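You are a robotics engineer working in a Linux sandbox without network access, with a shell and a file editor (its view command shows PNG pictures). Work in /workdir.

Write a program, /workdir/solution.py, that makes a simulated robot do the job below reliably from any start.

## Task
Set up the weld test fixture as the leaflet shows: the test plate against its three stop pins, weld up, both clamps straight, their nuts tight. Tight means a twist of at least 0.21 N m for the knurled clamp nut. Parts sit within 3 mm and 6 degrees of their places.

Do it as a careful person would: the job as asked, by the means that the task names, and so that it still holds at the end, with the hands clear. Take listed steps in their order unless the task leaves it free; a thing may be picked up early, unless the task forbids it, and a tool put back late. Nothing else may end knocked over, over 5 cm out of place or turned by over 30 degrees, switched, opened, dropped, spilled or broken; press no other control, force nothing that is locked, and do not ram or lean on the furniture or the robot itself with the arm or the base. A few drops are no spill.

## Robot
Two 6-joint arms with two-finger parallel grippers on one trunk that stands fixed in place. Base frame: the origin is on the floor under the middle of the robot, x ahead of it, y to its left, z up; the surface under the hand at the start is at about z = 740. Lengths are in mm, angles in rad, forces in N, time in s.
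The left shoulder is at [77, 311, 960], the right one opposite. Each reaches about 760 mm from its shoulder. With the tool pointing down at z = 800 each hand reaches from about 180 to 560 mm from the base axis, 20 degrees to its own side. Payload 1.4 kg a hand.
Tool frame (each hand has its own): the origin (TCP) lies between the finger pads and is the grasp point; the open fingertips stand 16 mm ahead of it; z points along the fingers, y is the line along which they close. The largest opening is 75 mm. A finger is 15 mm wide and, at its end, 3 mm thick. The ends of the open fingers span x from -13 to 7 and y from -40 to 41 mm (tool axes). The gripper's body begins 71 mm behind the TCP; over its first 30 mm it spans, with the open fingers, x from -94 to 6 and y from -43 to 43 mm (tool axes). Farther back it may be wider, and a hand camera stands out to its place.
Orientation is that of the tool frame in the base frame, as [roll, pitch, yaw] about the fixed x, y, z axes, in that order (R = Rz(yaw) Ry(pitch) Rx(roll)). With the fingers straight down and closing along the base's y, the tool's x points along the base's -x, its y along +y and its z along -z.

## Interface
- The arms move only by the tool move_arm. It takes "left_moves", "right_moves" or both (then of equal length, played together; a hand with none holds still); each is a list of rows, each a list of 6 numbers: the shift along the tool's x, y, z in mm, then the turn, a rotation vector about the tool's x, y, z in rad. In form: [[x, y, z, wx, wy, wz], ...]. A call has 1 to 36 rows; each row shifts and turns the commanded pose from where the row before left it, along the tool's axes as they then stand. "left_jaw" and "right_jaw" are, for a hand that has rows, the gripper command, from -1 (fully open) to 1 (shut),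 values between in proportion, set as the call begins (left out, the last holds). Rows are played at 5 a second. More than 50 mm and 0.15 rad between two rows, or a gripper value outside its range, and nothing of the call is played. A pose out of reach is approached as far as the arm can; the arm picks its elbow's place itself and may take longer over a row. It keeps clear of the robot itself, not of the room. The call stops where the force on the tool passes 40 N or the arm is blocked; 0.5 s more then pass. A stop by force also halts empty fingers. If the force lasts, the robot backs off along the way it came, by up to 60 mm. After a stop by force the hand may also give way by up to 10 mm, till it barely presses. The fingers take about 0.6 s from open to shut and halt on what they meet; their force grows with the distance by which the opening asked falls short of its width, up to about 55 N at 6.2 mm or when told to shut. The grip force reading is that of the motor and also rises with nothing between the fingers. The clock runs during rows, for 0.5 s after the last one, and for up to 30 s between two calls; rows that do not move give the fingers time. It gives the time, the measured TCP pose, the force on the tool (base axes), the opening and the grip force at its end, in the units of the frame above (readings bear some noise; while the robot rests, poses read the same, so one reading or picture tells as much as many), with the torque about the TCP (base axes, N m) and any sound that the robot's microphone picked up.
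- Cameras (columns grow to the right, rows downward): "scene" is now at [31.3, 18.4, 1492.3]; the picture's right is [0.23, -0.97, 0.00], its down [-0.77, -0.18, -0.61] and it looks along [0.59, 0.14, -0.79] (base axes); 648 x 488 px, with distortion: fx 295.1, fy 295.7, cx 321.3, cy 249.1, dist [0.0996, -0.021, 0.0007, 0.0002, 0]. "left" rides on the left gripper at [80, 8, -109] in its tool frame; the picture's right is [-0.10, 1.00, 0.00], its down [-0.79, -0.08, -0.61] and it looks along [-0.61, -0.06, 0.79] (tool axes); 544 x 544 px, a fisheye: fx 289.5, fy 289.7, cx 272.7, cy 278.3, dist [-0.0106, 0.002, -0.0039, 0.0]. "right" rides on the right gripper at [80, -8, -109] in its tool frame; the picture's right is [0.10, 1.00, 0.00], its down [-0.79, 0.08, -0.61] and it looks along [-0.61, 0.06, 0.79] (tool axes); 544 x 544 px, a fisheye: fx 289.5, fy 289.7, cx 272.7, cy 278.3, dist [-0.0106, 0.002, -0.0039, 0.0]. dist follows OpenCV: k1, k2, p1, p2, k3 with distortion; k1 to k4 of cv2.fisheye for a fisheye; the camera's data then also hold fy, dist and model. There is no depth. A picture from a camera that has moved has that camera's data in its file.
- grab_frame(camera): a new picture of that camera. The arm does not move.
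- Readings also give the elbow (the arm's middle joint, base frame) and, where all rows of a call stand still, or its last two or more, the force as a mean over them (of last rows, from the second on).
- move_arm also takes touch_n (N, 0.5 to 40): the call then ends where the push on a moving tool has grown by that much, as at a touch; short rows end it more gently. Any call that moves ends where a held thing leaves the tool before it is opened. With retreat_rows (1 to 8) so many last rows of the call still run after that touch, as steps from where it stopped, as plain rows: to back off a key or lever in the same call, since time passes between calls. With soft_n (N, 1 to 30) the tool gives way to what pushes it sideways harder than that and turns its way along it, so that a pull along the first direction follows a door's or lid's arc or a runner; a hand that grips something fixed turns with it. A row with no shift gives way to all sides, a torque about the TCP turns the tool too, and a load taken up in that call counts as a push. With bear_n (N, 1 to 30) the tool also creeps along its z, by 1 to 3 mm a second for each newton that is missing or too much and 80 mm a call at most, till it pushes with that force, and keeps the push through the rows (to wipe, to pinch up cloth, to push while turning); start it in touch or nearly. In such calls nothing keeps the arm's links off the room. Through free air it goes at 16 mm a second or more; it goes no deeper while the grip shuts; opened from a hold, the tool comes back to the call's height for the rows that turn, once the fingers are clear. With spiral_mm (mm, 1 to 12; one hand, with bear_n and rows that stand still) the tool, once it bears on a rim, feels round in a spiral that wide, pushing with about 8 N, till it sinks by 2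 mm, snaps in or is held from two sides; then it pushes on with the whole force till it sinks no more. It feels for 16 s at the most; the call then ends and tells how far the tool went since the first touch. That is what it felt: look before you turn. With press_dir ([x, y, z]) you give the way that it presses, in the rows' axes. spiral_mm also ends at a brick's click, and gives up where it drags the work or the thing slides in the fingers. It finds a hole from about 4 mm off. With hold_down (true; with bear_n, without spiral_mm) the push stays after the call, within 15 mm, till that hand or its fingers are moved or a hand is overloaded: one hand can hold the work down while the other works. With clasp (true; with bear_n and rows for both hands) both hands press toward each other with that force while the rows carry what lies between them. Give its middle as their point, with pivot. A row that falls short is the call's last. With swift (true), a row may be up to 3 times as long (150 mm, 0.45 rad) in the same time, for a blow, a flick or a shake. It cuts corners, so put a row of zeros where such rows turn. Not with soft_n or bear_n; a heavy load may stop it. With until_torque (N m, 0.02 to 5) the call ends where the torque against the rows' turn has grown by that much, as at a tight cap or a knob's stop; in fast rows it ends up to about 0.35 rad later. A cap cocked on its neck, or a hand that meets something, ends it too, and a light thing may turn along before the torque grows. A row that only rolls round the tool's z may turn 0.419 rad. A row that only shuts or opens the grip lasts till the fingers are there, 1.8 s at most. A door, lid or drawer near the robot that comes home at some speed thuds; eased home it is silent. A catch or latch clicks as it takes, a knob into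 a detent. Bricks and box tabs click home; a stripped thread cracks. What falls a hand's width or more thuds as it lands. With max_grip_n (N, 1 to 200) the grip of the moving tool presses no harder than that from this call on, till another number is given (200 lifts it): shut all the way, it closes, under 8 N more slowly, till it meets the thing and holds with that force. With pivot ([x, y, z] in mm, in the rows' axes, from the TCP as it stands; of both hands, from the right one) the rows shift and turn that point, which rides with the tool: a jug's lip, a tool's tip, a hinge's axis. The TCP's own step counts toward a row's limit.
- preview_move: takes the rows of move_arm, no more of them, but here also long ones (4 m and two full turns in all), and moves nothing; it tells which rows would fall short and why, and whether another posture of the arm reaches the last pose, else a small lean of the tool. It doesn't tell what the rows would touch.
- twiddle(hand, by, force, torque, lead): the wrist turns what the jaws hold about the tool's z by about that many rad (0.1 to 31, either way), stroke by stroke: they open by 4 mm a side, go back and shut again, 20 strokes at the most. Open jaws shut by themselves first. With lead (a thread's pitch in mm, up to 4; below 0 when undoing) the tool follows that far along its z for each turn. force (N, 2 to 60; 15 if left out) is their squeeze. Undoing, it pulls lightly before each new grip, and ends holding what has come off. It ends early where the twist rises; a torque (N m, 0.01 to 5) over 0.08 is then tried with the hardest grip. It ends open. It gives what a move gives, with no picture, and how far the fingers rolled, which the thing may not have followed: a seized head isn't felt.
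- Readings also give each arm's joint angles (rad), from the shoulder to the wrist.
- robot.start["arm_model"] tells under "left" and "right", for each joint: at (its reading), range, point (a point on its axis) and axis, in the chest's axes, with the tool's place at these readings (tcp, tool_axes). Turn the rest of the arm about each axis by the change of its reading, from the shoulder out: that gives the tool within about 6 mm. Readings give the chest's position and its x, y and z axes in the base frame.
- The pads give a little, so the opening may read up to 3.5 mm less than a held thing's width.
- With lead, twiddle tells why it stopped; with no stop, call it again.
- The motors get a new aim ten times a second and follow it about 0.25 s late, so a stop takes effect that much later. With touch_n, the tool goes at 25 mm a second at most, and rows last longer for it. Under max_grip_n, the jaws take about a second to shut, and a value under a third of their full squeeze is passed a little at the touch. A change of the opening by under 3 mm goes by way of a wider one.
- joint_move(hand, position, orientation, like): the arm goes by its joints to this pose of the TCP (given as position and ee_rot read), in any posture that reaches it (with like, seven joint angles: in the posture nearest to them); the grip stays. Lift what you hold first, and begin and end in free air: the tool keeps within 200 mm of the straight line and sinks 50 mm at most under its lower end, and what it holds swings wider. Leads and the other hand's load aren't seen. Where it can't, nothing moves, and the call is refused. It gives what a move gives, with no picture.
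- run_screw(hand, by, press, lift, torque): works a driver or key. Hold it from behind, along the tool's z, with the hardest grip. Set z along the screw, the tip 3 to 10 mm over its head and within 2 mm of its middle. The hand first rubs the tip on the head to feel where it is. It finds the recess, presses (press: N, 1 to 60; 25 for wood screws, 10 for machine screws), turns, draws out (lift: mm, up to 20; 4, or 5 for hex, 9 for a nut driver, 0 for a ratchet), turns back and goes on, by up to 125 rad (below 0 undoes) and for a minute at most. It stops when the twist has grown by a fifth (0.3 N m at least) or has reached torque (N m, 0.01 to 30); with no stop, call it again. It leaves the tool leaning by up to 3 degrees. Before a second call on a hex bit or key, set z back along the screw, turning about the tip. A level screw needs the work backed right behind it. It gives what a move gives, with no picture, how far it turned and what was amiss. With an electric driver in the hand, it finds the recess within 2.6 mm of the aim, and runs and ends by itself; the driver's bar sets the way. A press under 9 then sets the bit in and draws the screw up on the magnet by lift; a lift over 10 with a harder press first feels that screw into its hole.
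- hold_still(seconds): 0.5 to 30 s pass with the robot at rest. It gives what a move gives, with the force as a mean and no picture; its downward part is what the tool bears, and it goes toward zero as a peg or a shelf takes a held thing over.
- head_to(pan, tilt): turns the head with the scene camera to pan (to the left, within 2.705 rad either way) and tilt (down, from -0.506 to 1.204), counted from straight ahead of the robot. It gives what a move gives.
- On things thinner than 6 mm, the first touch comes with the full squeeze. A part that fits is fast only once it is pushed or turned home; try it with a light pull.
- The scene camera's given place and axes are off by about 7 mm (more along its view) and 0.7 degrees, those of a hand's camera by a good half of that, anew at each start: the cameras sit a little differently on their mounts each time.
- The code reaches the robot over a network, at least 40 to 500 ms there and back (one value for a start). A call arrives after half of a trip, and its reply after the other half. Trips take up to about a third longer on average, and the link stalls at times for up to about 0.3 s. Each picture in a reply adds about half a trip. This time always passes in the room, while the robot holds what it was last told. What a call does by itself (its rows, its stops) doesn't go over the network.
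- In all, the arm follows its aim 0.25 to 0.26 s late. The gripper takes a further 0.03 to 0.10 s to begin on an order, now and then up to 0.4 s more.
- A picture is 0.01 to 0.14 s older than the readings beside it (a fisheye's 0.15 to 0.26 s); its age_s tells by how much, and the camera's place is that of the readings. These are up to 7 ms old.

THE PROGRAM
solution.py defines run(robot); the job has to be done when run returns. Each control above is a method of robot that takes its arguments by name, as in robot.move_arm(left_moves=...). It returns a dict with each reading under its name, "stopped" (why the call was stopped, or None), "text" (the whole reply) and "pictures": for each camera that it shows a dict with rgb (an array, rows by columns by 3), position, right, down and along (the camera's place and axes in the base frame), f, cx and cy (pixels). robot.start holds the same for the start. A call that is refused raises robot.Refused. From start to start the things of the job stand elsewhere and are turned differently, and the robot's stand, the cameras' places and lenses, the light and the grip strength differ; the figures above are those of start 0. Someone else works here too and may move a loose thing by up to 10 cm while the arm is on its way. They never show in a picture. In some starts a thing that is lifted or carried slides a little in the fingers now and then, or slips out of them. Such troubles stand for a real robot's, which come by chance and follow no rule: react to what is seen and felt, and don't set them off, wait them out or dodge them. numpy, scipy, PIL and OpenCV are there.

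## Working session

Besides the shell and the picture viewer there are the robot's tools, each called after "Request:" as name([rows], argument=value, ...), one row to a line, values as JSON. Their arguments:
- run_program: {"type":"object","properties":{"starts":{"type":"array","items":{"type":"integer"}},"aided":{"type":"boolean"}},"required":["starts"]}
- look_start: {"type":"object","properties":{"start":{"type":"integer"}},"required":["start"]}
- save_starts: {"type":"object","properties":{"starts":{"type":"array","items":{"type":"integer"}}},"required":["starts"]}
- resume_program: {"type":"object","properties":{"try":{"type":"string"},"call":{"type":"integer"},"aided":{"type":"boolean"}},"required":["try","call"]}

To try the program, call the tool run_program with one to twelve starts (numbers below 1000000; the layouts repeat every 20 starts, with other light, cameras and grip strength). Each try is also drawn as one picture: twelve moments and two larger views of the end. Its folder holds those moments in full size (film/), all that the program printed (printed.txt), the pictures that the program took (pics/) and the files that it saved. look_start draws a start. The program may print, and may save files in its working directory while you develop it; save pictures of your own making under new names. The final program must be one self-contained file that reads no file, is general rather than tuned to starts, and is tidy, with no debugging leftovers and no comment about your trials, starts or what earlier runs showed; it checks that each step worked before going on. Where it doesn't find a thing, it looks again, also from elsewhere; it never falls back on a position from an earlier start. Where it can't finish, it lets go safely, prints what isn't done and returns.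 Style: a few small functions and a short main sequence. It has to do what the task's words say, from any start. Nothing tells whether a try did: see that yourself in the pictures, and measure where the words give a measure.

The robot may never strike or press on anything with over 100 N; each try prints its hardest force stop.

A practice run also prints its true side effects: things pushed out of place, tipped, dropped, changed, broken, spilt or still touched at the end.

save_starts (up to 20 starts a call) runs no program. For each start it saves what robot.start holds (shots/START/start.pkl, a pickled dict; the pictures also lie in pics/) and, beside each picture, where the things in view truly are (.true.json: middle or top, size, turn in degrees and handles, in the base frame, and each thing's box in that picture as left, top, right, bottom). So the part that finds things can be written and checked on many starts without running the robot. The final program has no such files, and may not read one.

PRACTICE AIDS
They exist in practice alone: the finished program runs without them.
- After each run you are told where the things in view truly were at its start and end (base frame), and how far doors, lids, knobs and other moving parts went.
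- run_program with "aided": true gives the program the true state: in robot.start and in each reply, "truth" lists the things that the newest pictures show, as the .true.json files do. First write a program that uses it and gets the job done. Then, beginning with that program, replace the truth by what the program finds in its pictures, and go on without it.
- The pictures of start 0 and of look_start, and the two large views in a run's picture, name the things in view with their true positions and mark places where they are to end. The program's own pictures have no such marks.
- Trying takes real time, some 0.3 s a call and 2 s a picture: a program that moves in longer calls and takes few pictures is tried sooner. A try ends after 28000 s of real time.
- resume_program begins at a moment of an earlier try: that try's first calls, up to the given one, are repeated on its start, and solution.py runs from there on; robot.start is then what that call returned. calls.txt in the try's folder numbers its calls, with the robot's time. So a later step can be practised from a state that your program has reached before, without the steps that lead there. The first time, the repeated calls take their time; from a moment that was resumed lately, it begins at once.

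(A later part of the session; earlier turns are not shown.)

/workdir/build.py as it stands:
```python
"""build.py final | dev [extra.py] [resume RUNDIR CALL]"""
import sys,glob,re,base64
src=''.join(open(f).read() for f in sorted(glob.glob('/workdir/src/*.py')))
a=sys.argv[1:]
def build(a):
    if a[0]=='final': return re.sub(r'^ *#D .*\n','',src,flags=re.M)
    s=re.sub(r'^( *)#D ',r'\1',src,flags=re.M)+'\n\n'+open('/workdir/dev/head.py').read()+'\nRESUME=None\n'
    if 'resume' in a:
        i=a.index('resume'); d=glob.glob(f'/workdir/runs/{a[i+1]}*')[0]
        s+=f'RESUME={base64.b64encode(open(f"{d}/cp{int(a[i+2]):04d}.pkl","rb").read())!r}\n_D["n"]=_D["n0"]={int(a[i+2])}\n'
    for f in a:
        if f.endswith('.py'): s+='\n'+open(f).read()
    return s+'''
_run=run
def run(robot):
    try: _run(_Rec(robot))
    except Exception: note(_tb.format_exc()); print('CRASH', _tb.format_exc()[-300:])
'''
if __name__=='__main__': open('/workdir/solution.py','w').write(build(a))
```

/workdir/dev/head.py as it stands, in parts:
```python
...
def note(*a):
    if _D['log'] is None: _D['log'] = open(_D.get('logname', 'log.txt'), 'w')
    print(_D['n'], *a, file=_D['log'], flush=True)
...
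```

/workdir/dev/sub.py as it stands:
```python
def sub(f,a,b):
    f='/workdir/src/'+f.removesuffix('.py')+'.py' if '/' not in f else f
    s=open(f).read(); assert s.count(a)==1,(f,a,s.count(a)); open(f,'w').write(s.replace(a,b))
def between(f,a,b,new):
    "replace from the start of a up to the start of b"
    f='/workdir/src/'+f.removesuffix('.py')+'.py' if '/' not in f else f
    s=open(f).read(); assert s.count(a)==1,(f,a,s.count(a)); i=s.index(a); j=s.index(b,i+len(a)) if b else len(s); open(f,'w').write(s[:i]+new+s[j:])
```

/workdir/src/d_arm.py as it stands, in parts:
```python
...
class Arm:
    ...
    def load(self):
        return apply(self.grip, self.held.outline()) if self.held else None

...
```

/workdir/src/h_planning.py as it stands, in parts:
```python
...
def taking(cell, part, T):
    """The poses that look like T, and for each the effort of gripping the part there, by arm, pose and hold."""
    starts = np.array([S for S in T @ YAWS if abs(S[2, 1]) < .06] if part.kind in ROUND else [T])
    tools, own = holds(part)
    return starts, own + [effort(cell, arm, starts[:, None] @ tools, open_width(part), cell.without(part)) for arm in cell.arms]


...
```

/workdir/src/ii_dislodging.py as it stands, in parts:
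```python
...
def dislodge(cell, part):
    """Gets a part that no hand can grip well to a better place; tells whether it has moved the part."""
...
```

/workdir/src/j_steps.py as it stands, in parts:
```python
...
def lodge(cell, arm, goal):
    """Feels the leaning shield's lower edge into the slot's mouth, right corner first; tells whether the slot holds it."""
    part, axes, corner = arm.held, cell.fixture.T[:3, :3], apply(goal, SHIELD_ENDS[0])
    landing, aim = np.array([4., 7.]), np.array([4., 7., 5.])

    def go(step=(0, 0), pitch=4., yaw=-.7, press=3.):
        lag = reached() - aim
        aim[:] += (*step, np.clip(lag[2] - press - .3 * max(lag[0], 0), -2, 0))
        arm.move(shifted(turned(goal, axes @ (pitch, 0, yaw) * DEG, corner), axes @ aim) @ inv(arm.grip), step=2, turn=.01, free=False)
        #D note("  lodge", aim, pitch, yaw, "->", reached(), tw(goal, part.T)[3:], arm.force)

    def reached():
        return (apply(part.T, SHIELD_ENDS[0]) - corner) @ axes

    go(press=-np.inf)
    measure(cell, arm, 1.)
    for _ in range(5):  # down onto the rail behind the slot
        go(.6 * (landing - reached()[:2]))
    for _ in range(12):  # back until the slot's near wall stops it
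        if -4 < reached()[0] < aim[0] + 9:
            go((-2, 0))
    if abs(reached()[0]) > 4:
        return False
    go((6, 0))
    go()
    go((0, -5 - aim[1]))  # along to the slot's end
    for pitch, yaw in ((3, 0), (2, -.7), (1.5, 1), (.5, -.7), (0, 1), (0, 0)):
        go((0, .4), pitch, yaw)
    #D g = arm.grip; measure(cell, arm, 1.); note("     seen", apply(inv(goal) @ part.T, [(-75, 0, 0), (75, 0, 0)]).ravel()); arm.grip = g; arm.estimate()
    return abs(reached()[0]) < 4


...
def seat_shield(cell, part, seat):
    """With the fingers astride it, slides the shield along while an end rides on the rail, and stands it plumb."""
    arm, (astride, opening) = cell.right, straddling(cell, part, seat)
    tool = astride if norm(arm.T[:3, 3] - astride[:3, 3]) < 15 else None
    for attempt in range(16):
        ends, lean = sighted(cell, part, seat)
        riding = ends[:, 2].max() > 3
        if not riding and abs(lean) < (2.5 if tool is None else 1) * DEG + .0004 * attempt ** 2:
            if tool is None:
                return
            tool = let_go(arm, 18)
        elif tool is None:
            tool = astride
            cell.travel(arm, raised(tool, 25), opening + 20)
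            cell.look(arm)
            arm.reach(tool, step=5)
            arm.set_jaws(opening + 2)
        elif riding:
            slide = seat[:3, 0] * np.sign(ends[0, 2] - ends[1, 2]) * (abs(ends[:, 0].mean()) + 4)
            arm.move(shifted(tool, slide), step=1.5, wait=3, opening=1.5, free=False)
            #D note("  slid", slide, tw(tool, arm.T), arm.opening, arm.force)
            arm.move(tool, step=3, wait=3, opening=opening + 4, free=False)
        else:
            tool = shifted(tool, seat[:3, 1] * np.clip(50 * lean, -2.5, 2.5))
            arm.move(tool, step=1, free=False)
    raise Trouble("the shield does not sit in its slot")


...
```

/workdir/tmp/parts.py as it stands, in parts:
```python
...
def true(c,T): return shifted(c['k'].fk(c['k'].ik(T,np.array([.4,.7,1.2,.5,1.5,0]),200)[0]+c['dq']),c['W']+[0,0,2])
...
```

```bash
cd /workdir; r=$(ls runs | tail -1); ./lg $r 0 9999 'travel|watch| look|find|presence|short|CHECKP|refit'
```

```text
770 STEP shield [70.6  0.   0. ]
770   shield plan 2.3454977875267446 4.420587885466642 turn 13.0 [ 631 -210  806] h-55 t63 [633 -53 831] h83 t64
781   at grasp [ 3.4  1.   1.4  0.  -0.5 -0.2] [-3.9 -2.8  1.4]
782   closed [ 6.   2.   2.3  0.5 -1.7 -0.3] [ 1.4  0.6 -0.1] 2.3
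783   lean [  0.   0.  13.  -0. -14.  -0.]
791   measure shield 1.5 0 0 0.74/70 [-0.1 -4.7 -1.6 -1.7  0.1 -0.2]
792   lodge [4. 7. 5.] 4.0 -0.7 -> [6.8 4.8 4.6] [ 3.2  0.  -1.3] [-3.4 -0.1 -0.8]
795   measure shield 1.0 0 0 0.74/68 [-0.2 -0.   0.5  0.   0.3  0. ]
796   lodge [1.  8.1 3. ] 4.0 -0.7 -> [3.7 6.8 2.3] [ 3.5 -0.2 -1.2] [ 7.3  0.5 -2.4]
797   lodge [1.2 8.2 1. ] 4.0 -0.7 -> [3.9 6.8 1.9] [ 3.5 -0.2 -1.2] [-8.4 -0.7 -0.5]
798   lodge [ 1.2  8.3 -1. ] 4.0 -0.7 -> [5.  7.1 1. ] [ 3.6 -0.4 -1.2] [-13.2  -1.    1. ]
799   lodge [ 0.6  8.2 -3. ] 4.0 -0.7 -> [5.6 7.4 1. ] [ 3.7 -0.5 -1.1] [-0.8 -0.8  2.5]
800   lodge [-0.3  8.  -3.5] 4.0 -0.7 -> [6.1 8.2 1.2] [ 4.  -1.1 -1. ] [ 4.9 -0.1  1.2]
801   lodge [-2.3  8.  -3.7] 4.0 -0.7 -> [6.6 8.1 1. ] [ 4.  -1.6 -1. ] [5.5 0.  0.3]
802   lodge [-4.3  8.  -4.6] 4.0 -0.7 -> [6.6 8.7 1.6] [ 4.1 -2.3 -0.9] [12.9  1.  -2.1]
803 TROUBLE the shield has missed its slot ['do_step', 'set_shield']
803   lean [  0.   0.  13.  -0. -14.  -0.]
807   measure shield 1.5 0 0 0.75/70 [ 0.1  0.1 -0.4  0.   0.2  0.1]
808   lodge [4. 7. 5.] 4.0 -0.7 -> [6.8 5.4 5.1] [ 3.4 -0.3 -1.2] [3.8 0.2 0.4]
811   measure shield 1.0 0 0 0.69/64 [-0.2 -0.2  0.3 -0.1  0.2 -0.1]
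812   lodge [1.1 7.6 3. ] 4.0 -0.7 -> [4.8 6.  2.2] [ 3.5 -0.2 -1.3] [ 6.5 -0.1 -2.1]
813   lodge [0.6 8.2 1. ] 4.0 -0.7 -> [5.  7.4 1.5] [ 3.8 -0.5 -1.1] [-9.7 -1.9  0.2]
814   lodge [ 0.  8. -1.] 4.0 -0.7 -> [4.9 7.9 1.2] [ 3.9 -0.5 -0.9] [-6.1 -0.2  0.8]
815   lodge [-0.5  7.4 -3. ] 4.0 -0.7 -> [5.4 8.6 1.2] [ 4.1 -0.8 -0.7] [3.5 1.4 1.5]
816   lodge [-1.4  6.4 -3.6] 4.0 -0.7 -> [5.3 8.9 1.2] [ 4.3 -1.1 -0.5] [0.  0.2 1.8]
817   lodge [-3.4  6.4 -3.8] 4.0 -0.7 -> [5.3 8.3 1.2] [ 4.3 -1.7 -0.3] [ 5.5  0.7 -0.1]
818   lodge [-5.4  6.4 -4.4] 4.0 -0.7 -> [5.1 8.7 1.4] [ 4.5 -2.3 -0.4] [ 5.7  1.4 -0.5]
819 TROUBLE the shield has missed its slot ['do_step', 'set_shield']
819   lean [  0.   0.  13.  -0. -14.  -0.]
823   measure shield 1.5 0 0 0.70/65 [-0.1  0.   0.   0.1  0.2  0. ]
824   lodge [4. 7. 5.] 4.0 -0.7 -> [6.8 5.6 4.7] [ 3.3 -0.2 -0.6] [10.2  1.  -1.7]
827   measure shield 1.0 0 0 0.69/62 [ 0.1 -0.2 -0.2 -0.2  0.1 -0.1]
828   lodge [1.3 7.5 3. ] 4.0 -0.7 -> [5.8 5.5 2.3] [ 3.2 -0.4 -0.9] [ 5.8  0.4 -1.7]
829   lodge [0.2 8.4 1. ] 4.0 -0.7 -> [5.4 7.6 1.8] [ 3.8 -0.9 -0.6] [5.8 0.8 0.1]
830   lodge [-0.6  8.  -1. ] 4.0 -0.7 -> [5.3 8.5 1.3] [ 3.9 -1.1 -0.5] [5.8 0.9 0.7]
831   lodge [-1.4  7.1 -3. ] 4.0 -0.7 -> [5.1 9.  0.8] [ 4.  -1.4 -0.2] [-9.9 -0.7  1.9]
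832   lodge [-2.   5.9 -4.1] 4.0 -0.7 -> [5.3 7.8 0.5] [ 4.1 -1.4 -0.3] [-8.7 -0.3  3.3]
833   lodge [-4.   5.9 -4.6] 4.0 -0.7 -> [5.3 7.7 1.2] [ 4.2 -2.2 -0.3] [6.  0.3 1.3]
834 TROUBLE the shield has missed its slot ['do_step', 'set_shield']
834   lean [  0.   0.  13.  -0. -14.  -0.]
838   measure shield 1.5 0 0 0.71/66 [-0.1  0.2  0.1  0.1  0.   0. ]
839   lodge [4. 7. 5.] 4.0 -0.7 -> [6.8 6.5 6.2] [ 3.5 -0.3 -0.7] [-1.1 -0.3  1.3]
842   measure shield 1.0 0 0 0.75/69 [-0.   0.   0.  -0.1  0.1 -0. ]
843   lodge [1.2 6.6 3. ] 4.0 -0.7 -> [5.1 5.4 2.5] [ 3.4 -0.3 -0.8] [ 6.7  1.4 -1.7]
844   lodge [0.5 7.5 1. ] 4.0 -0.7 -> [5.2 8.2 2.2] [ 3.7 -0.7 -0.8] [ 6.7 -0.2  0.6]
845   lodge [-0.3  6.8 -1. ] 4.0 -0.7 -> [5.4 7.8 1.8] [ 3.9 -1.2 -0.8] [5.7 1.3 0.6]
846   lodge [-1.1  6.3 -2.9] 4.0 -0.7 -> [5.7 7.4 1.3] [ 4.2 -1.4 -0.8] [3.5 0.3 1. ]
847   lodge [-2.1  6.1 -3.7] 4.0 -0.7 -> [5.8 7.7 1.8] [ 4.4 -1.8 -0.8] [ 7.  -0.3  1.9]
848   lodge [-4.1  6.1 -3.7] 4.0 -0.7 -> [5.6 8.8 2. ] [ 4.5 -2.2 -0.6] [12.1  1.1 -1.9]
849 TROUBLE the shield has missed its slot ['do_step', 'set_shield']
849   lean [  0.   0.  13.  -0. -12.  -0.]
853   measure shield 1.5 0 0 0.76/71 [ 0.2 -0.4 -0.1 -0.  -0.  -0. ]
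854   lodge [4. 7. 5.] 4.0 -0.7 -> [6.5 6.1 3.7] [ 3.5 -0.1 -1. ] [-13.6  -1.2   0.8]
857   measure shield 1.0 0 0 0.72/66 [-0.   0.5 -0.3 -0.1 -0.  -0. ]
858   lodge [1.1 6.6 3. ] 4.0 -0.7 -> [4.7 5.5 2.5] [ 3.5 -0.4 -1.2] [ 6.7  1.5 -2. ]
859   lodge [0.7 7.5 1. ] 4.0 -0.7 -> [4.8 7.5 1.5] [ 3.8 -0.6 -1. ] [-11.4   0.1   0.5]
860   lodge [ 0.2  7.2 -1. ] 4.0 -0.7 -> [5.3 7.8 1.8] [ 3.8 -0.7 -0.8] [ 8.8  0.8 -0.2]
861   lodge [-0.6  6.8 -2.8] 4.0 -0.7 -> [5.4 8.  1. ] [ 4.2 -1.1 -0.6] [4.6 0.5 0.8]
862   lodge [-1.4  6.1 -3.8] 4.0 -0.7 -> [5.2 8.3 1.3] [ 4.4 -1.4 -0.3] [5.4 0.5 0.9]
863   lodge [-3.4  6.1 -3.8] 4.0 -0.7 -> [5.3 8.2 1.2] [ 4.5 -2.1 -0.3] [-4.8  0.2  0.7]
864   lodge [-5.4  6.1 -4.4] 4.0 -0.7 -> [3.9 8.6 1.3] [ 4.4 -2.4 -0.3] [ 6.6 -0.7  1.1]
865   lodge [ 0.6  6.1 -4.5] 4.0 -0.7 -> [6.2 8.7 0.9] [ 4.5 -1.2 -0.4] [-6.6 -1.2  3.3]
866   lodge [ 0.6  6.1 -4.5] 4.0 -0.7 -> [6.2 8.8 0.9] [ 4.5 -1.2 -0.4] [-1.  -0.9  2.4]
867   lodge [ 0.6 -5.  -4.5] 4.0 -0.7 -> [ 7.  -0.2  1.3] [ 4.8 -1.6 -0.1] [0.7 1.9 0.6]
868   lodge [ 0.6 -4.6 -4.5] 3 0 -> [ 8.2 -3.2 -1.7] [ 2.9 -1.4 -0.1] [-2.4 -1.1  0.6]
869   lodge [ 0.6 -4.2 -6.5] 2 -0.7 -> [ 8.3 -3.  -4.3] [ 1.9 -1.5 -0.5] [-2.3 -0.8 -0.6]
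870   lodge [ 0.6 -3.8 -8.5] 1.5 1 -> [ 9.9 -4.5 -5.7] [ 1.  -1.4  0.7] [1.8 0.8 0.4]
871   lodge [  0.6  -3.4 -10.5] 0.5 -0.7 -> [ 9.8 -3.1 -9.5] [ 0.1 -2.2 -0.8] [-3.8 -2.1  0.3]
872   lodge [  0.6  -3.  -12.5] 0 1 -> [10.6 -3.  -9.3] [-0.2 -1.8  0.4] [-3.7  0.4  0.2]
873   lodge [  0.6  -2.6 -14.5] 0 0 -> [ 10.7  -2.3 -11.6] [-0.3 -2.1  0.2] [ 3.7 -1.4 -0.7]
876   measure shield 1.0 0 0 0.77/44 [ 1.2 -1.3 -3.3  0.  -0.2 -0.3]
876      seen [-77.9 -10.7 -18.2  72.1 -10.7 -19.1]
877 TROUBLE the shield has missed its slot ['do_step', 'set_shield']
881   set down [ 5.2  5.   3.6  1.1 -1.3  0.4] [-3.6 -1.8  6. ]
```

```bash
cd /workdir && python3 - <<'E'
import sys; sys.path.insert(0,'dev')
from sub import *
sub('j_steps','landing, aim = np.array([4., 7.]), np.array([4., 7., 5.])','landing, aim = np.array([3.5, 7.]), np.array([2., 7., 5.])')
sub('j_steps','yaw=-.7, press=3.)','yaw=-.7, press=2.)')
between('j_steps','    for _ in range(12):  # back until','    go((0, -5 - aim[1]))','''    lag = reached()[0] - aim[0]
    for _ in range(12):  # back until the slot's near wall stops it
        if -4 < reached()[0] < aim[0] + lag + 8:
            go((-2, 0))
    if abs(reached()[0]) > 4:
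        return False
    go((6, 0))
    go()
''')
E
python3 build.py dev resume 012_start31 770
```

```text
(no output)
```

Request:
resume_program(try="012_start31", call=770)

```text
start 31: the program ran to its end; ended at 1955 s after 101 calls; force stops 0; side effects: none; picture: runs/017_start31/film.png
truly, at the start (base frame, mm): rest button middle [391.0, 328.0, 763.0], turned -54.0 degrees; rest button middle [415.0, 294.0, 763.0], turned -54.0 degrees; rest button middle [440.0, 260.0, 763.0], turned -54.0 degrees; stop pin middle [464.0, 226.0, 767.0], turned -54.0 degrees; stop pin middle [431.0, 358.0, 767.0], turned -54.0 degrees; stop pin middle [456.0, 323.0, 767.0], turned -54.0 degrees; heel post middle [480.0, 289.0, 769.0], turned -54.0 degrees; heel post middle [505.0, 255.0, 769.0], turned -54.0 degrees; welded test plate middle [597.0, 265.0, 747.0], turned -104.0 degrees; strap clamp middle [381.0, -175.0, 746.0], turned -60.0 degrees; thick washer middle [494.0, -332.0, 744.0], turned -60.0 degrees; strap clamp middle [461.0, -163.0, 746.0], turned -73.0 degrees; thick washer middle [577.0, -310.0, 744.0], turned -90.0 degrees; spark shield middle [656.0, -260.0, 785.0], turned -68.0 degrees; knurled clamp nut middle [439.0, -309.0, 750.0], turned 17.0 degrees; knurled clamp nut middle [545.0, -371.0, 750.0], turned 16.0 degrees
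truly, at the end (base frame, mm): rest button middle [557.0, -40.0, 763.0], turned -102.0 degrees; rest button middle [557.0, 40.0, 763.0], turned -53.0 degrees; stop pin middle [599.0, -26.0, 767.0], turned -76.0 degrees; stop pin middle [599.0, 26.0, 768.0], turned -50.0 degrees; stop pin middle [547.0, 62.0, 767.0], turned -67.0 degrees; heel post middle [566.0, -106.0, 769.0], turned -42.0 degrees; heel post middle [566.0, 106.0, 769.0], turned -102.0 degrees; welded test plate middle [567.0, -1.0, 783.0], turned 88.0 degrees; strap clamp middle [567.0, -79.0, 794.0], turned -92.0 degrees; thick washer middle [566.0, 78.0, 804.0], turned -19.0 degrees; strap clamp middle [567.0, 80.0, 794.0], turned 90.0 degrees; thick washer middle [566.0, -77.0, 804.0], turned -67.0 degrees; spark shield middle [636.0, -1.0, 799.0], turned 90.0 degrees; knurled clamp nut middle [566.0, 78.0, 818.0], turned 13.0 degrees; knurled clamp nut middle [566.0, -78.0, 818.0], turned 3.0 degrees; pin rack middle [448.0, 292.0, 751.0], turned -54.0 degrees
The fixture is set up.
```

```bash
cd /workdir; r=$(ls runs | tail -1); ./lg $r 0 9999 'travel|watch| look|find|presence|short|CHECKP|refit' | head -70
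```

```text
770 STEP shield [70.6  0.   0. ]
770   shield plan 2.3454977875267446 4.420587885466642 turn 13.0 [ 631 -210  806] h-55 t63 [633 -53 831] h83 t64
781   at grasp [ 2.9  1.3  1.9  0.3 -0.4  0.1] [-2.7 -1.1  0.2]
782   closed [ 5.1  2.1  3.   0.6 -1.3 -0.2] [ 0.3 -0.1  0.2] 2.3
783   lean [  0.   0.  13.  -0. -14.  -0.]
791   measure shield 1.5 0 0 0.68/67 [ 0.1 -1.2 -2.7 -1.1  0.5 -0. ]
792   lodge [2. 7. 5.] 4.0 -0.7 -> [4.5 5.  3.2] [ 3.4 -0.2 -1.3] [-11.8  -0.3   1.6]
795   measure shield 1.0 0 0 0.68/66 [-0.1 -0.3  0.2 -0.1  0.1 -0.1]
796   lodge [-0.2  8.4  3. ] 4.0 -0.7 -> [3.4 6.  1.4] [ 3.4 -0.3 -1.4] [-10.5  -1.5   0.2]
797   lodge [-0.2  9.1  1. ] 4.0 -0.7 -> [3.7 7.4 1.3] [ 3.5 -0.4 -1.3] [-5.6 -1.2 -0.4]
798   lodge [-0.3  8.8 -1. ] 4.0 -0.7 -> [3.8 7.7 0.9] [ 3.6 -0.6 -1.1] [-5.1 -1.1  1.3]
799   lodge [-0.5  8.4 -2.3] 4.0 -0.7 -> [4.6 8.8 0.8] [ 3.8 -0.8 -0.8] [1.5 0.3 1.9]
800   lodge [-1.1  7.3 -2.7] 4.0 -0.7 -> [4.5 8.2 0.6] [ 4.  -0.9 -0.7] [-4.1 -0.4  1.8]
801   lodge [-3.1  7.3 -3.1] 4.0 -0.7 -> [4.7 8.5 0.8] [ 4.2 -1.6 -0.7] [6.2 0.  0.9]
802   lodge [-5.1  7.3 -3.6] 4.0 -0.7 -> [3.6 8.1 1.3] [ 4.2 -1.9 -0.7] [8.2 0.6 0.6]
803   lodge [-7.1  7.3 -3.6] 4.0 -0.7 -> [1.9 8.1 1.1] [ 4.3 -2.  -0.6] [ 6.1  0.7 -0.2]
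804   lodge [-9.1  7.3 -3.6] 4.0 -0.7 -> [-0.   8.5  1.1] [ 4.1 -2.2 -0.6] [ 5.6 -0.2  0.2]
805   lodge [-11.1   7.3  -3.6] 4.0 -0.7 -> [-3.3  7.8 -0.8] [ 4.  -1.7 -0.7] [ 3.9  0.4 -1. ]
806   lodge [-13.1   7.3  -5.2] 4.0 -0.7 -> [-3.1  6.4 -2. ] [ 3.8 -2.3 -1. ] [ 6.7  0.2 -2.1]
807   lodge [-15.1   7.3  -7. ] 4.0 -0.7 -> [-3.1  6.5 -2.3] [ 3.7 -2.9 -1. ] [ 7.2 -0.1 -1.2]
808   lodge [-17.1   7.3  -7.9] 4.0 -0.7 -> [-3.4  7.1 -2.7] [ 3.8 -3.2 -0.9] [ 7.2 -0.3 -1.1]
809   lodge [-11.1   7.3  -8.8] 4.0 -0.7 -> [-3.3  8.1 -4.2] [ 4.1 -2.1 -0.6] [-6.  -0.4  2.1]
810   lodge [-11.1   7.3  -8.8] 4.0 -0.7 -> [-2.9  8.4 -3.8] [ 4.2 -2.2 -0.6] [ 9.3 -0.7  0.3]
811   lodge [-11.1  -5.   -8.8] 4.0 -0.7 -> [-2.3 -2.2 -3.6] [ 4.5 -2.4 -0.4] [-2.7  1.7 -1.3]
812   lodge [-11.1  -4.6  -8.8] 3 0 -> [-1.8 -3.6 -3.9] [ 3.4 -2.4  0.1] [-4.7  0.7  0.8]
813   lodge [-11.1  -4.2  -8.8] 2 -0.7 -> [-2.4 -2.5 -4.4] [ 2.5 -2.4 -0.2] [-6.5 -0.2  0.4]
814   lodge [-11.1  -3.8  -9. ] 1.5 1 -> [-1.8 -3.1 -4.2] [ 1.7 -2.2  0.7] [-4.6  0.2  0.4]
815   lodge [-11.1  -3.4  -9. ] 0.5 -0.7 -> [-2.6 -1.1 -4.4] [ 1.2 -2.3 -0. ] [ 2.1 -0.8  0.9]
816   lodge [-11.1  -3.   -9. ] 0 1 -> [-2.2 -2.  -4.2] [ 0.2 -1.7  0.6] [-3.4  1.1  0.6]
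817   lodge [-11.1  -2.6  -9. ] 0 0 -> [-2.9 -0.6 -4.4] [ 0.5 -2.   0.3] [5.1 0.6 1.1]
820   measure shield 1.0 0 0 0.81/48 [ 1.3 -0.  -3.2 -0.1 -0.1 -0.2]
820      seen [-75.6   0.3  -7.9  74.4   0.4  -6.7]
820   straddle 2.365158038140646 [649 -53 825] h80 t71
823   uprighted [ 2.7 -1.3  1.8 -0.3 -0.8 -0. ] [-4.8 -1.1  0.7]
826   ends [-74.7   0.6  -2.4  75.3   0.4  -0.9] [-0.5  0.3 -1.6  0.6  3.1 -0.1]
826   straddle 2.4375803579994555 [649 -53 825] h80 t71
828   ends [-74.4   0.4  -2.9  75.5   0.1   0. ] [-0.2  0.6 -1.4  1.1  2.8 -0.1]
832   ends [-75.5   0.5  -1.6  74.5   0.3  -1.3] [-0.4 -0.5 -1.5  0.1  2.8 -0.1]
836   ends [-74.3   0.2  -3.1  75.6  -0.    0.2] [-0.1  0.6 -1.5  1.3  0.7 -0.1]
841   ends [-75.    0.5  -1.5  75.    0.4  -1.5] [-0.5  0.  -1.5  0.   4.  -0. ]
851   ends [-74.5   0.6  -2.5  75.4   0.4  -0.6] [-0.5  0.4 -1.5  0.7  3.9 -0.1]
855   ends [-74.6   0.6  -2.4  75.4   0.3  -0.7] [-0.5  0.4 -1.5  0.7  2.5 -0.1]
859   ends [-75.7   0.3  -2.3  74.3   0.2  -2.2] [-0.2 -0.7 -2.3  0.1 -0.5 -0. ]
864   ends [-74.8   0.4  -2.4  75.2   0.4  -2.4] [-0.4  0.2 -2.4  0.   0.  -0. ]
864   RESULT shield [-0.4  0.2 -2.4  0.   0.  -0. ]
868   STAND [-2.8  4.4  0.  -0.   0.  12.5]
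```

```bash
cd /workdir && for r in 25 36 38; do echo == $r; grep -E "MOVED|TROUBLE|FOUND|STEP (plate|nut)" runs/012_start$r/log.txt | cut -c1-150 | head -8; done; python3 - <<'E'
import sys; sys.path.insert(0,'dev')
from sub import *
sub('j_steps','if -4 < reached()[0] < aim[0] + lag + 8:','if -6 < reached()[0] < aim[0] + lag + 8:')
sub('j_steps','    if abs(reached()[0]) > 4:\n','    if not -6 < reached()[0] < 4:\n')
sub('j_steps','return abs(reached()[0]) < 4','return -6 < reached()[0] < 4')
sub('j_steps','riding = ends[:, 2].max() > 3','riding = ends[:, 2].max() > 5')
E
python3 - <<'E'
import json,glob
import numpy as np
for s in range(20):
    t=json.load(open(glob.glob(f'/workdir/shots/{s}/pics/*scene*.true.json')[0]))
    items=t if isinstance(t,list) else t.get('things',t)
    if s==0: print(str(items)[:300])
    print(s,[(i['name'][-6:],np.round(i.get('middle',i.get('top'))[:2]).tolist(),round(i.get('turn',i.get('turn_deg',0)) or 0)) for i in items if any(k in i['name'] for k in ('shield','plate','fixture'))])
E
```

```text
== 25
292 STEP plate [ 0.  0. 14.]
292 TROUBLE the plate is out of reach ['do_step', 'set_plate', 'bring', 'drag_nearer']
303 TROUBLE the plate is out of reach ['do_step', 'set_plate', 'bring', 'drag_nearer']
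309 TROUBLE the plate is out of reach ['do_step', 'set_plate', 'bring', 'drag_nearer']
314   MOVED washer [-0.1  0.2 -0.   0.   0.   0. ]
317 TROUBLE the plate is out of reach ['do_step', 'set_plate', 'bring', 'drag_nearer']
323 TROUBLE the plate is out of reach ['do_step', 'set_plate', 'bring', 'drag_nearer']
== 36
292 STEP plate [ 0.  0. 14.]
292 TROUBLE the plate is out of reach ['do_step', 'set_plate', 'bring', 'drag_nearer']
304 TROUBLE the plate is out of reach ['do_step', 'set_plate', 'bring', 'drag_nearer']
310 TROUBLE the plate is out of reach ['do_step', 'set_plate', 'bring', 'drag_nearer']
316 TROUBLE the plate is out of reach ['do_step', 'set_plate', 'bring', 'drag_nearer']
322 TROUBLE the plate is out of reach ['do_step', 'set_plate', 'bring', 'drag_nearer']
== 38
297 STEP plate [ 0.  0. 14.]
569 STEP nut [ 0. 78. 46.]
687 STEP nut [  0. -78.  46.]
687 TROUBLE the nut is out of reach ['do_step', 'set_round', 'bring', 'drag_nearer']
695 TROUBLE the nut is out of reach ['do_step', 'set_round', 'bring', 'drag_nearer']
701 TROUBLE the nut is out of reach ['do_step', 'set_round', 'bring', 'drag_nearer']
707 TROUBLE the nut is out of reach ['do_step', 'set_round', 'bring', 'drag_nearer']
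713 TROUBLE the nut is out of reach ['do_step', 'set_round', 'bring', 'drag_nearer']
[{'name': 'rest button', 'centre': [488.0, 308.0, 763.0], 'size': [18.0, 18.0, 26.0], 'yaw': -116.0, 'tilt': 0, 'foot_top_z': [750.0, 776.0], 'box': [261, 259, 268, 266]}, {'name': 'rest button', 'centre': [469.0, 270.0, 763.0], 'size': [18.0, 18.0, 26.0], 'yaw': -116.0, 'tilt': 0, 'foot_top_z': [75Traceback (most recent call last):
  File "<stdin>", line 7, in <module>
TypeError: 'NoneType' object is not subscriptable
```

```bash
cd /workdir && python3 - <<'E'
import json,glob
import numpy as np
for L in range(20):
  out=[]
  for s in (L,1000+L,1020+L):
    items=json.load(open(glob.glob(f'/workdir/shots/{s}/pics/*scene*.true.json')[0]))
    out.append(' '.join('%s(%d,%d,%d)'%(i['name'].split()[-1][0],*i['centre'][:2],i['yaw']) for i in items if any(k in i['name'] for k in ('shield','test plate'))))
    if s==0: print([i for i in items if 'shield' in i['name']])
  print(L,' | '.join(out))
E
```

```text
Traceback (most recent call last):
  File "<stdin>", line 7, in <module>
  File "<stdin>", line 7, in <genexpr>
  File "<stdin>", line 7, in <genexpr>
TypeError: string indices must be integers, not 'str'
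```

```bash
cd /workdir && python3 - <<'E'
import json,glob
import numpy as np
for L in range(20):
  out=[]
  for s in (L,1000+L,1020+L):
    items=json.load(open(glob.glob(f'/workdir/shots/{s}/pics/*scene*.true.json')[0]))
    items=[i for i in items if isinstance(i,dict)]
    out.append(' '.join('%s(%d,%d,%d)'%(i['name'].split()[-1][0],*i['centre'][:2],i['yaw']) for i in items if any(k in i['name'] for k in ('shield','test plate'))))
    if s==0: print([i for i in items if 'shield' in i['name']])
  print(L,' | '.join(out))
E
```

```text
[]
0  |  | 
1  |  | 
2  |  | 
3  |  | 
4  |  | 
5  |  | 
6  |  | 
7  |  | 
8  |  | 
9  |  | 
10  |  | 
11  |  | 
12  |  | 
13  |  | 
14  |  | 
15  |  | 
16  |  | 
17  |  | 
18  |  | 
19  |  | 
```

```bash
cd /workdir && python3 - <<'E'
import json,glob
import numpy as np
for L in range(20):
  out=[]
  for s in (L,1000+L,1020+L):
    items=json.load(open(glob.glob(f'/workdir/shots/{s}/pics/*scene*.true.json')[0]))['things']
    out.append(' '.join('%s(%d,%d,%d)'%(i['name'].split()[-1][0],*i['centre'][:2],i['yaw']) for i in items if any(k in i['name'] for k in ('shield','test plate'))))
    if s==0: print([i for i in items if 'shield' in i['name']])
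  print(L,' | '.join(out))
E
```

```text
[{'name': 'spark shield', 'centre': [699.0, -240.0, 785.0], 'size': [150.0, 3.0, 75.0], 'yaw': -106.0, 'tilt': 3, 'foot_top_z': [748.0, 823.0], 'box': [431, 220, 492, 252]}]
0 p(721,295,-53) s(699,-240,-106) | p(721,295,-53) s(699,-240,-106) | p(721,295,-53) s(699,-240,-106)
1 p(619,363,-80) s(644,-200,-87) | p(619,363,-80) s(644,-200,-87) | p(619,363,-80) s(644,-200,-87)
2 p(604,208,-86) s(659,-274,-64) | p(604,208,-86) s(659,-274,-64) | p(604,208,-86) s(659,-274,-64)
3 p(656,351,-50) s(651,-244,-98) | p(656,351,-50) s(651,-244,-98) | p(656,351,-50) s(651,-244,-98)
4 p(694,289,-69) s(657,-307,-103) | p(694,289,-69) s(657,-307,-103) | p(694,289,-69) s(657,-307,-103)
5 p(665,368,-78) s(690,-197,-87) | p(665,368,-78) s(690,-197,-87) | p(665,368,-78) s(690,-197,-87)
6 p(652,212,-103) s(651,-303,-90) | p(652,212,-103) s(651,-303,-90) | p(652,212,-103) s(651,-303,-90)
7 p(640,220,-113) s(635,-279,-101) | p(640,220,-113) s(635,-279,-101) | p(640,220,-113) s(635,-279,-101)
8 p(592,307,-86) s(656,-250,-79) | p(592,307,-86) s(656,-250,-79) | p(592,307,-86) s(656,-250,-79)
9 p(649,284,-74) s(737,-300,-84) | p(649,284,-74) s(737,-300,-84) | p(649,284,-74) s(737,-300,-84)
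10 p(651,249,-77) s(660,-280,-75) | p(651,249,-77) s(660,-280,-75) | p(651,249,-77) s(660,-280,-75)
11 p(597,265,-104) s(656,-260,-68) | p(597,265,-104) s(656,-260,-68) | p(597,265,-104) s(656,-260,-68)
12 p(667,303,-65) s(653,-295,-76) | p(667,303,-65) s(653,-295,-76) | p(667,303,-65) s(653,-295,-76)
13 p(680,283,-49) s(713,-232,-63) | p(680,283,-49) s(713,-232,-63) | p(680,283,-49) s(713,-232,-63)
14 p(645,221,-63) s(642,-272,-84) | p(645,221,-63) s(642,-272,-84) | p(645,221,-63) s(642,-272,-84)
15 p(640,220,-88) s(689,-261,-86) | p(640,220,-88) s(689,-261,-86) | p(640,220,-88) s(689,-261,-86)
16 p(678,255,-90) s(666,-302,-71) | p(678,255,-90) s(666,-302,-71) | p(678,255,-90) s(666,-302,-71)
17 p(635,260,-74) s(669,-298,-101) | p(635,260,-74) s(669,-298,-101) | p(635,260,-74) s(669,-298,-101)
18 p(583,313,-60) s(620,-247,-93) | p(583,313,-60) s(620,-247,-93) | p(583,313,-60) s(620,-247,-93)
19 p(699,274,-79) s(700,-267,-85) | p(699,274,-79) s(700,-267,-85) | p(699,274,-79) s(700,-267,-85)
```

```bash
cd /workdir && cat > dev/shield_only.py <<'E'
STEPS = STEPS[-1:]
_assemble = assemble
def assemble(cell):
    plate = next(b for b in cell.things if b.kind == "plate")
    try:
        for _ in range(3):
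            if not dislodge(cell, plate): break
        note("PLATE take %.1f" % taking(cell, plate, plate.T)[1].min())
    except Trouble as t: note("TROUBLE", t)
    _assemble(cell)
E
python3 - <<'E'
import sys; sys.path.insert(0,'dev')
from sub import *
print(open('/workdir/src/ii_dislodging.py').read()[-1100:])
E
python3 build.py dev dev/shield_only.py
```

```text
 None, None)] + [
        (-np.sqrt(min(after, 1e4)) - plan_push(cell, part, *stroke, *fingers_as)[0] / 3, T, stroke) for after, T, stroke in offers])
    #D note("  shove", merit, stroke, T is not None and tw(part.T, T))
    if merit ** 2 >= to_beat:
        return False
    push(cell, part, *stroke, *fingers_as)
    part.T = T
    return True


def dislodge(cell, part):
    """Gets a part that no hand can grip well to a better place; tells whether it has moved the part."""
    square = taking(cell, part, part.T)[1].min()
    if square < 8 or part.holder:
        return False
    ease, arm, tool, opening = best_of(rough_holds(cell, part))
    #D note("  dislodge square %.1f rough %.1f" % (square, -ease), arm.side, ht(tool), opening)
    if min(square, -ease) < 14 or not shove(cell, part, min(square, -ease)):
        if square < 3 - ease or -ease > 2 * HARD:
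            return False
        grip(cell, arm, part, inv(part.T) @ tool, opening, (8, opening - 5))
        lift(arm, 30)
        put_aside(cell, arm)
    if not is_there(cell, part):
        raise Lost(part)
    return True
```

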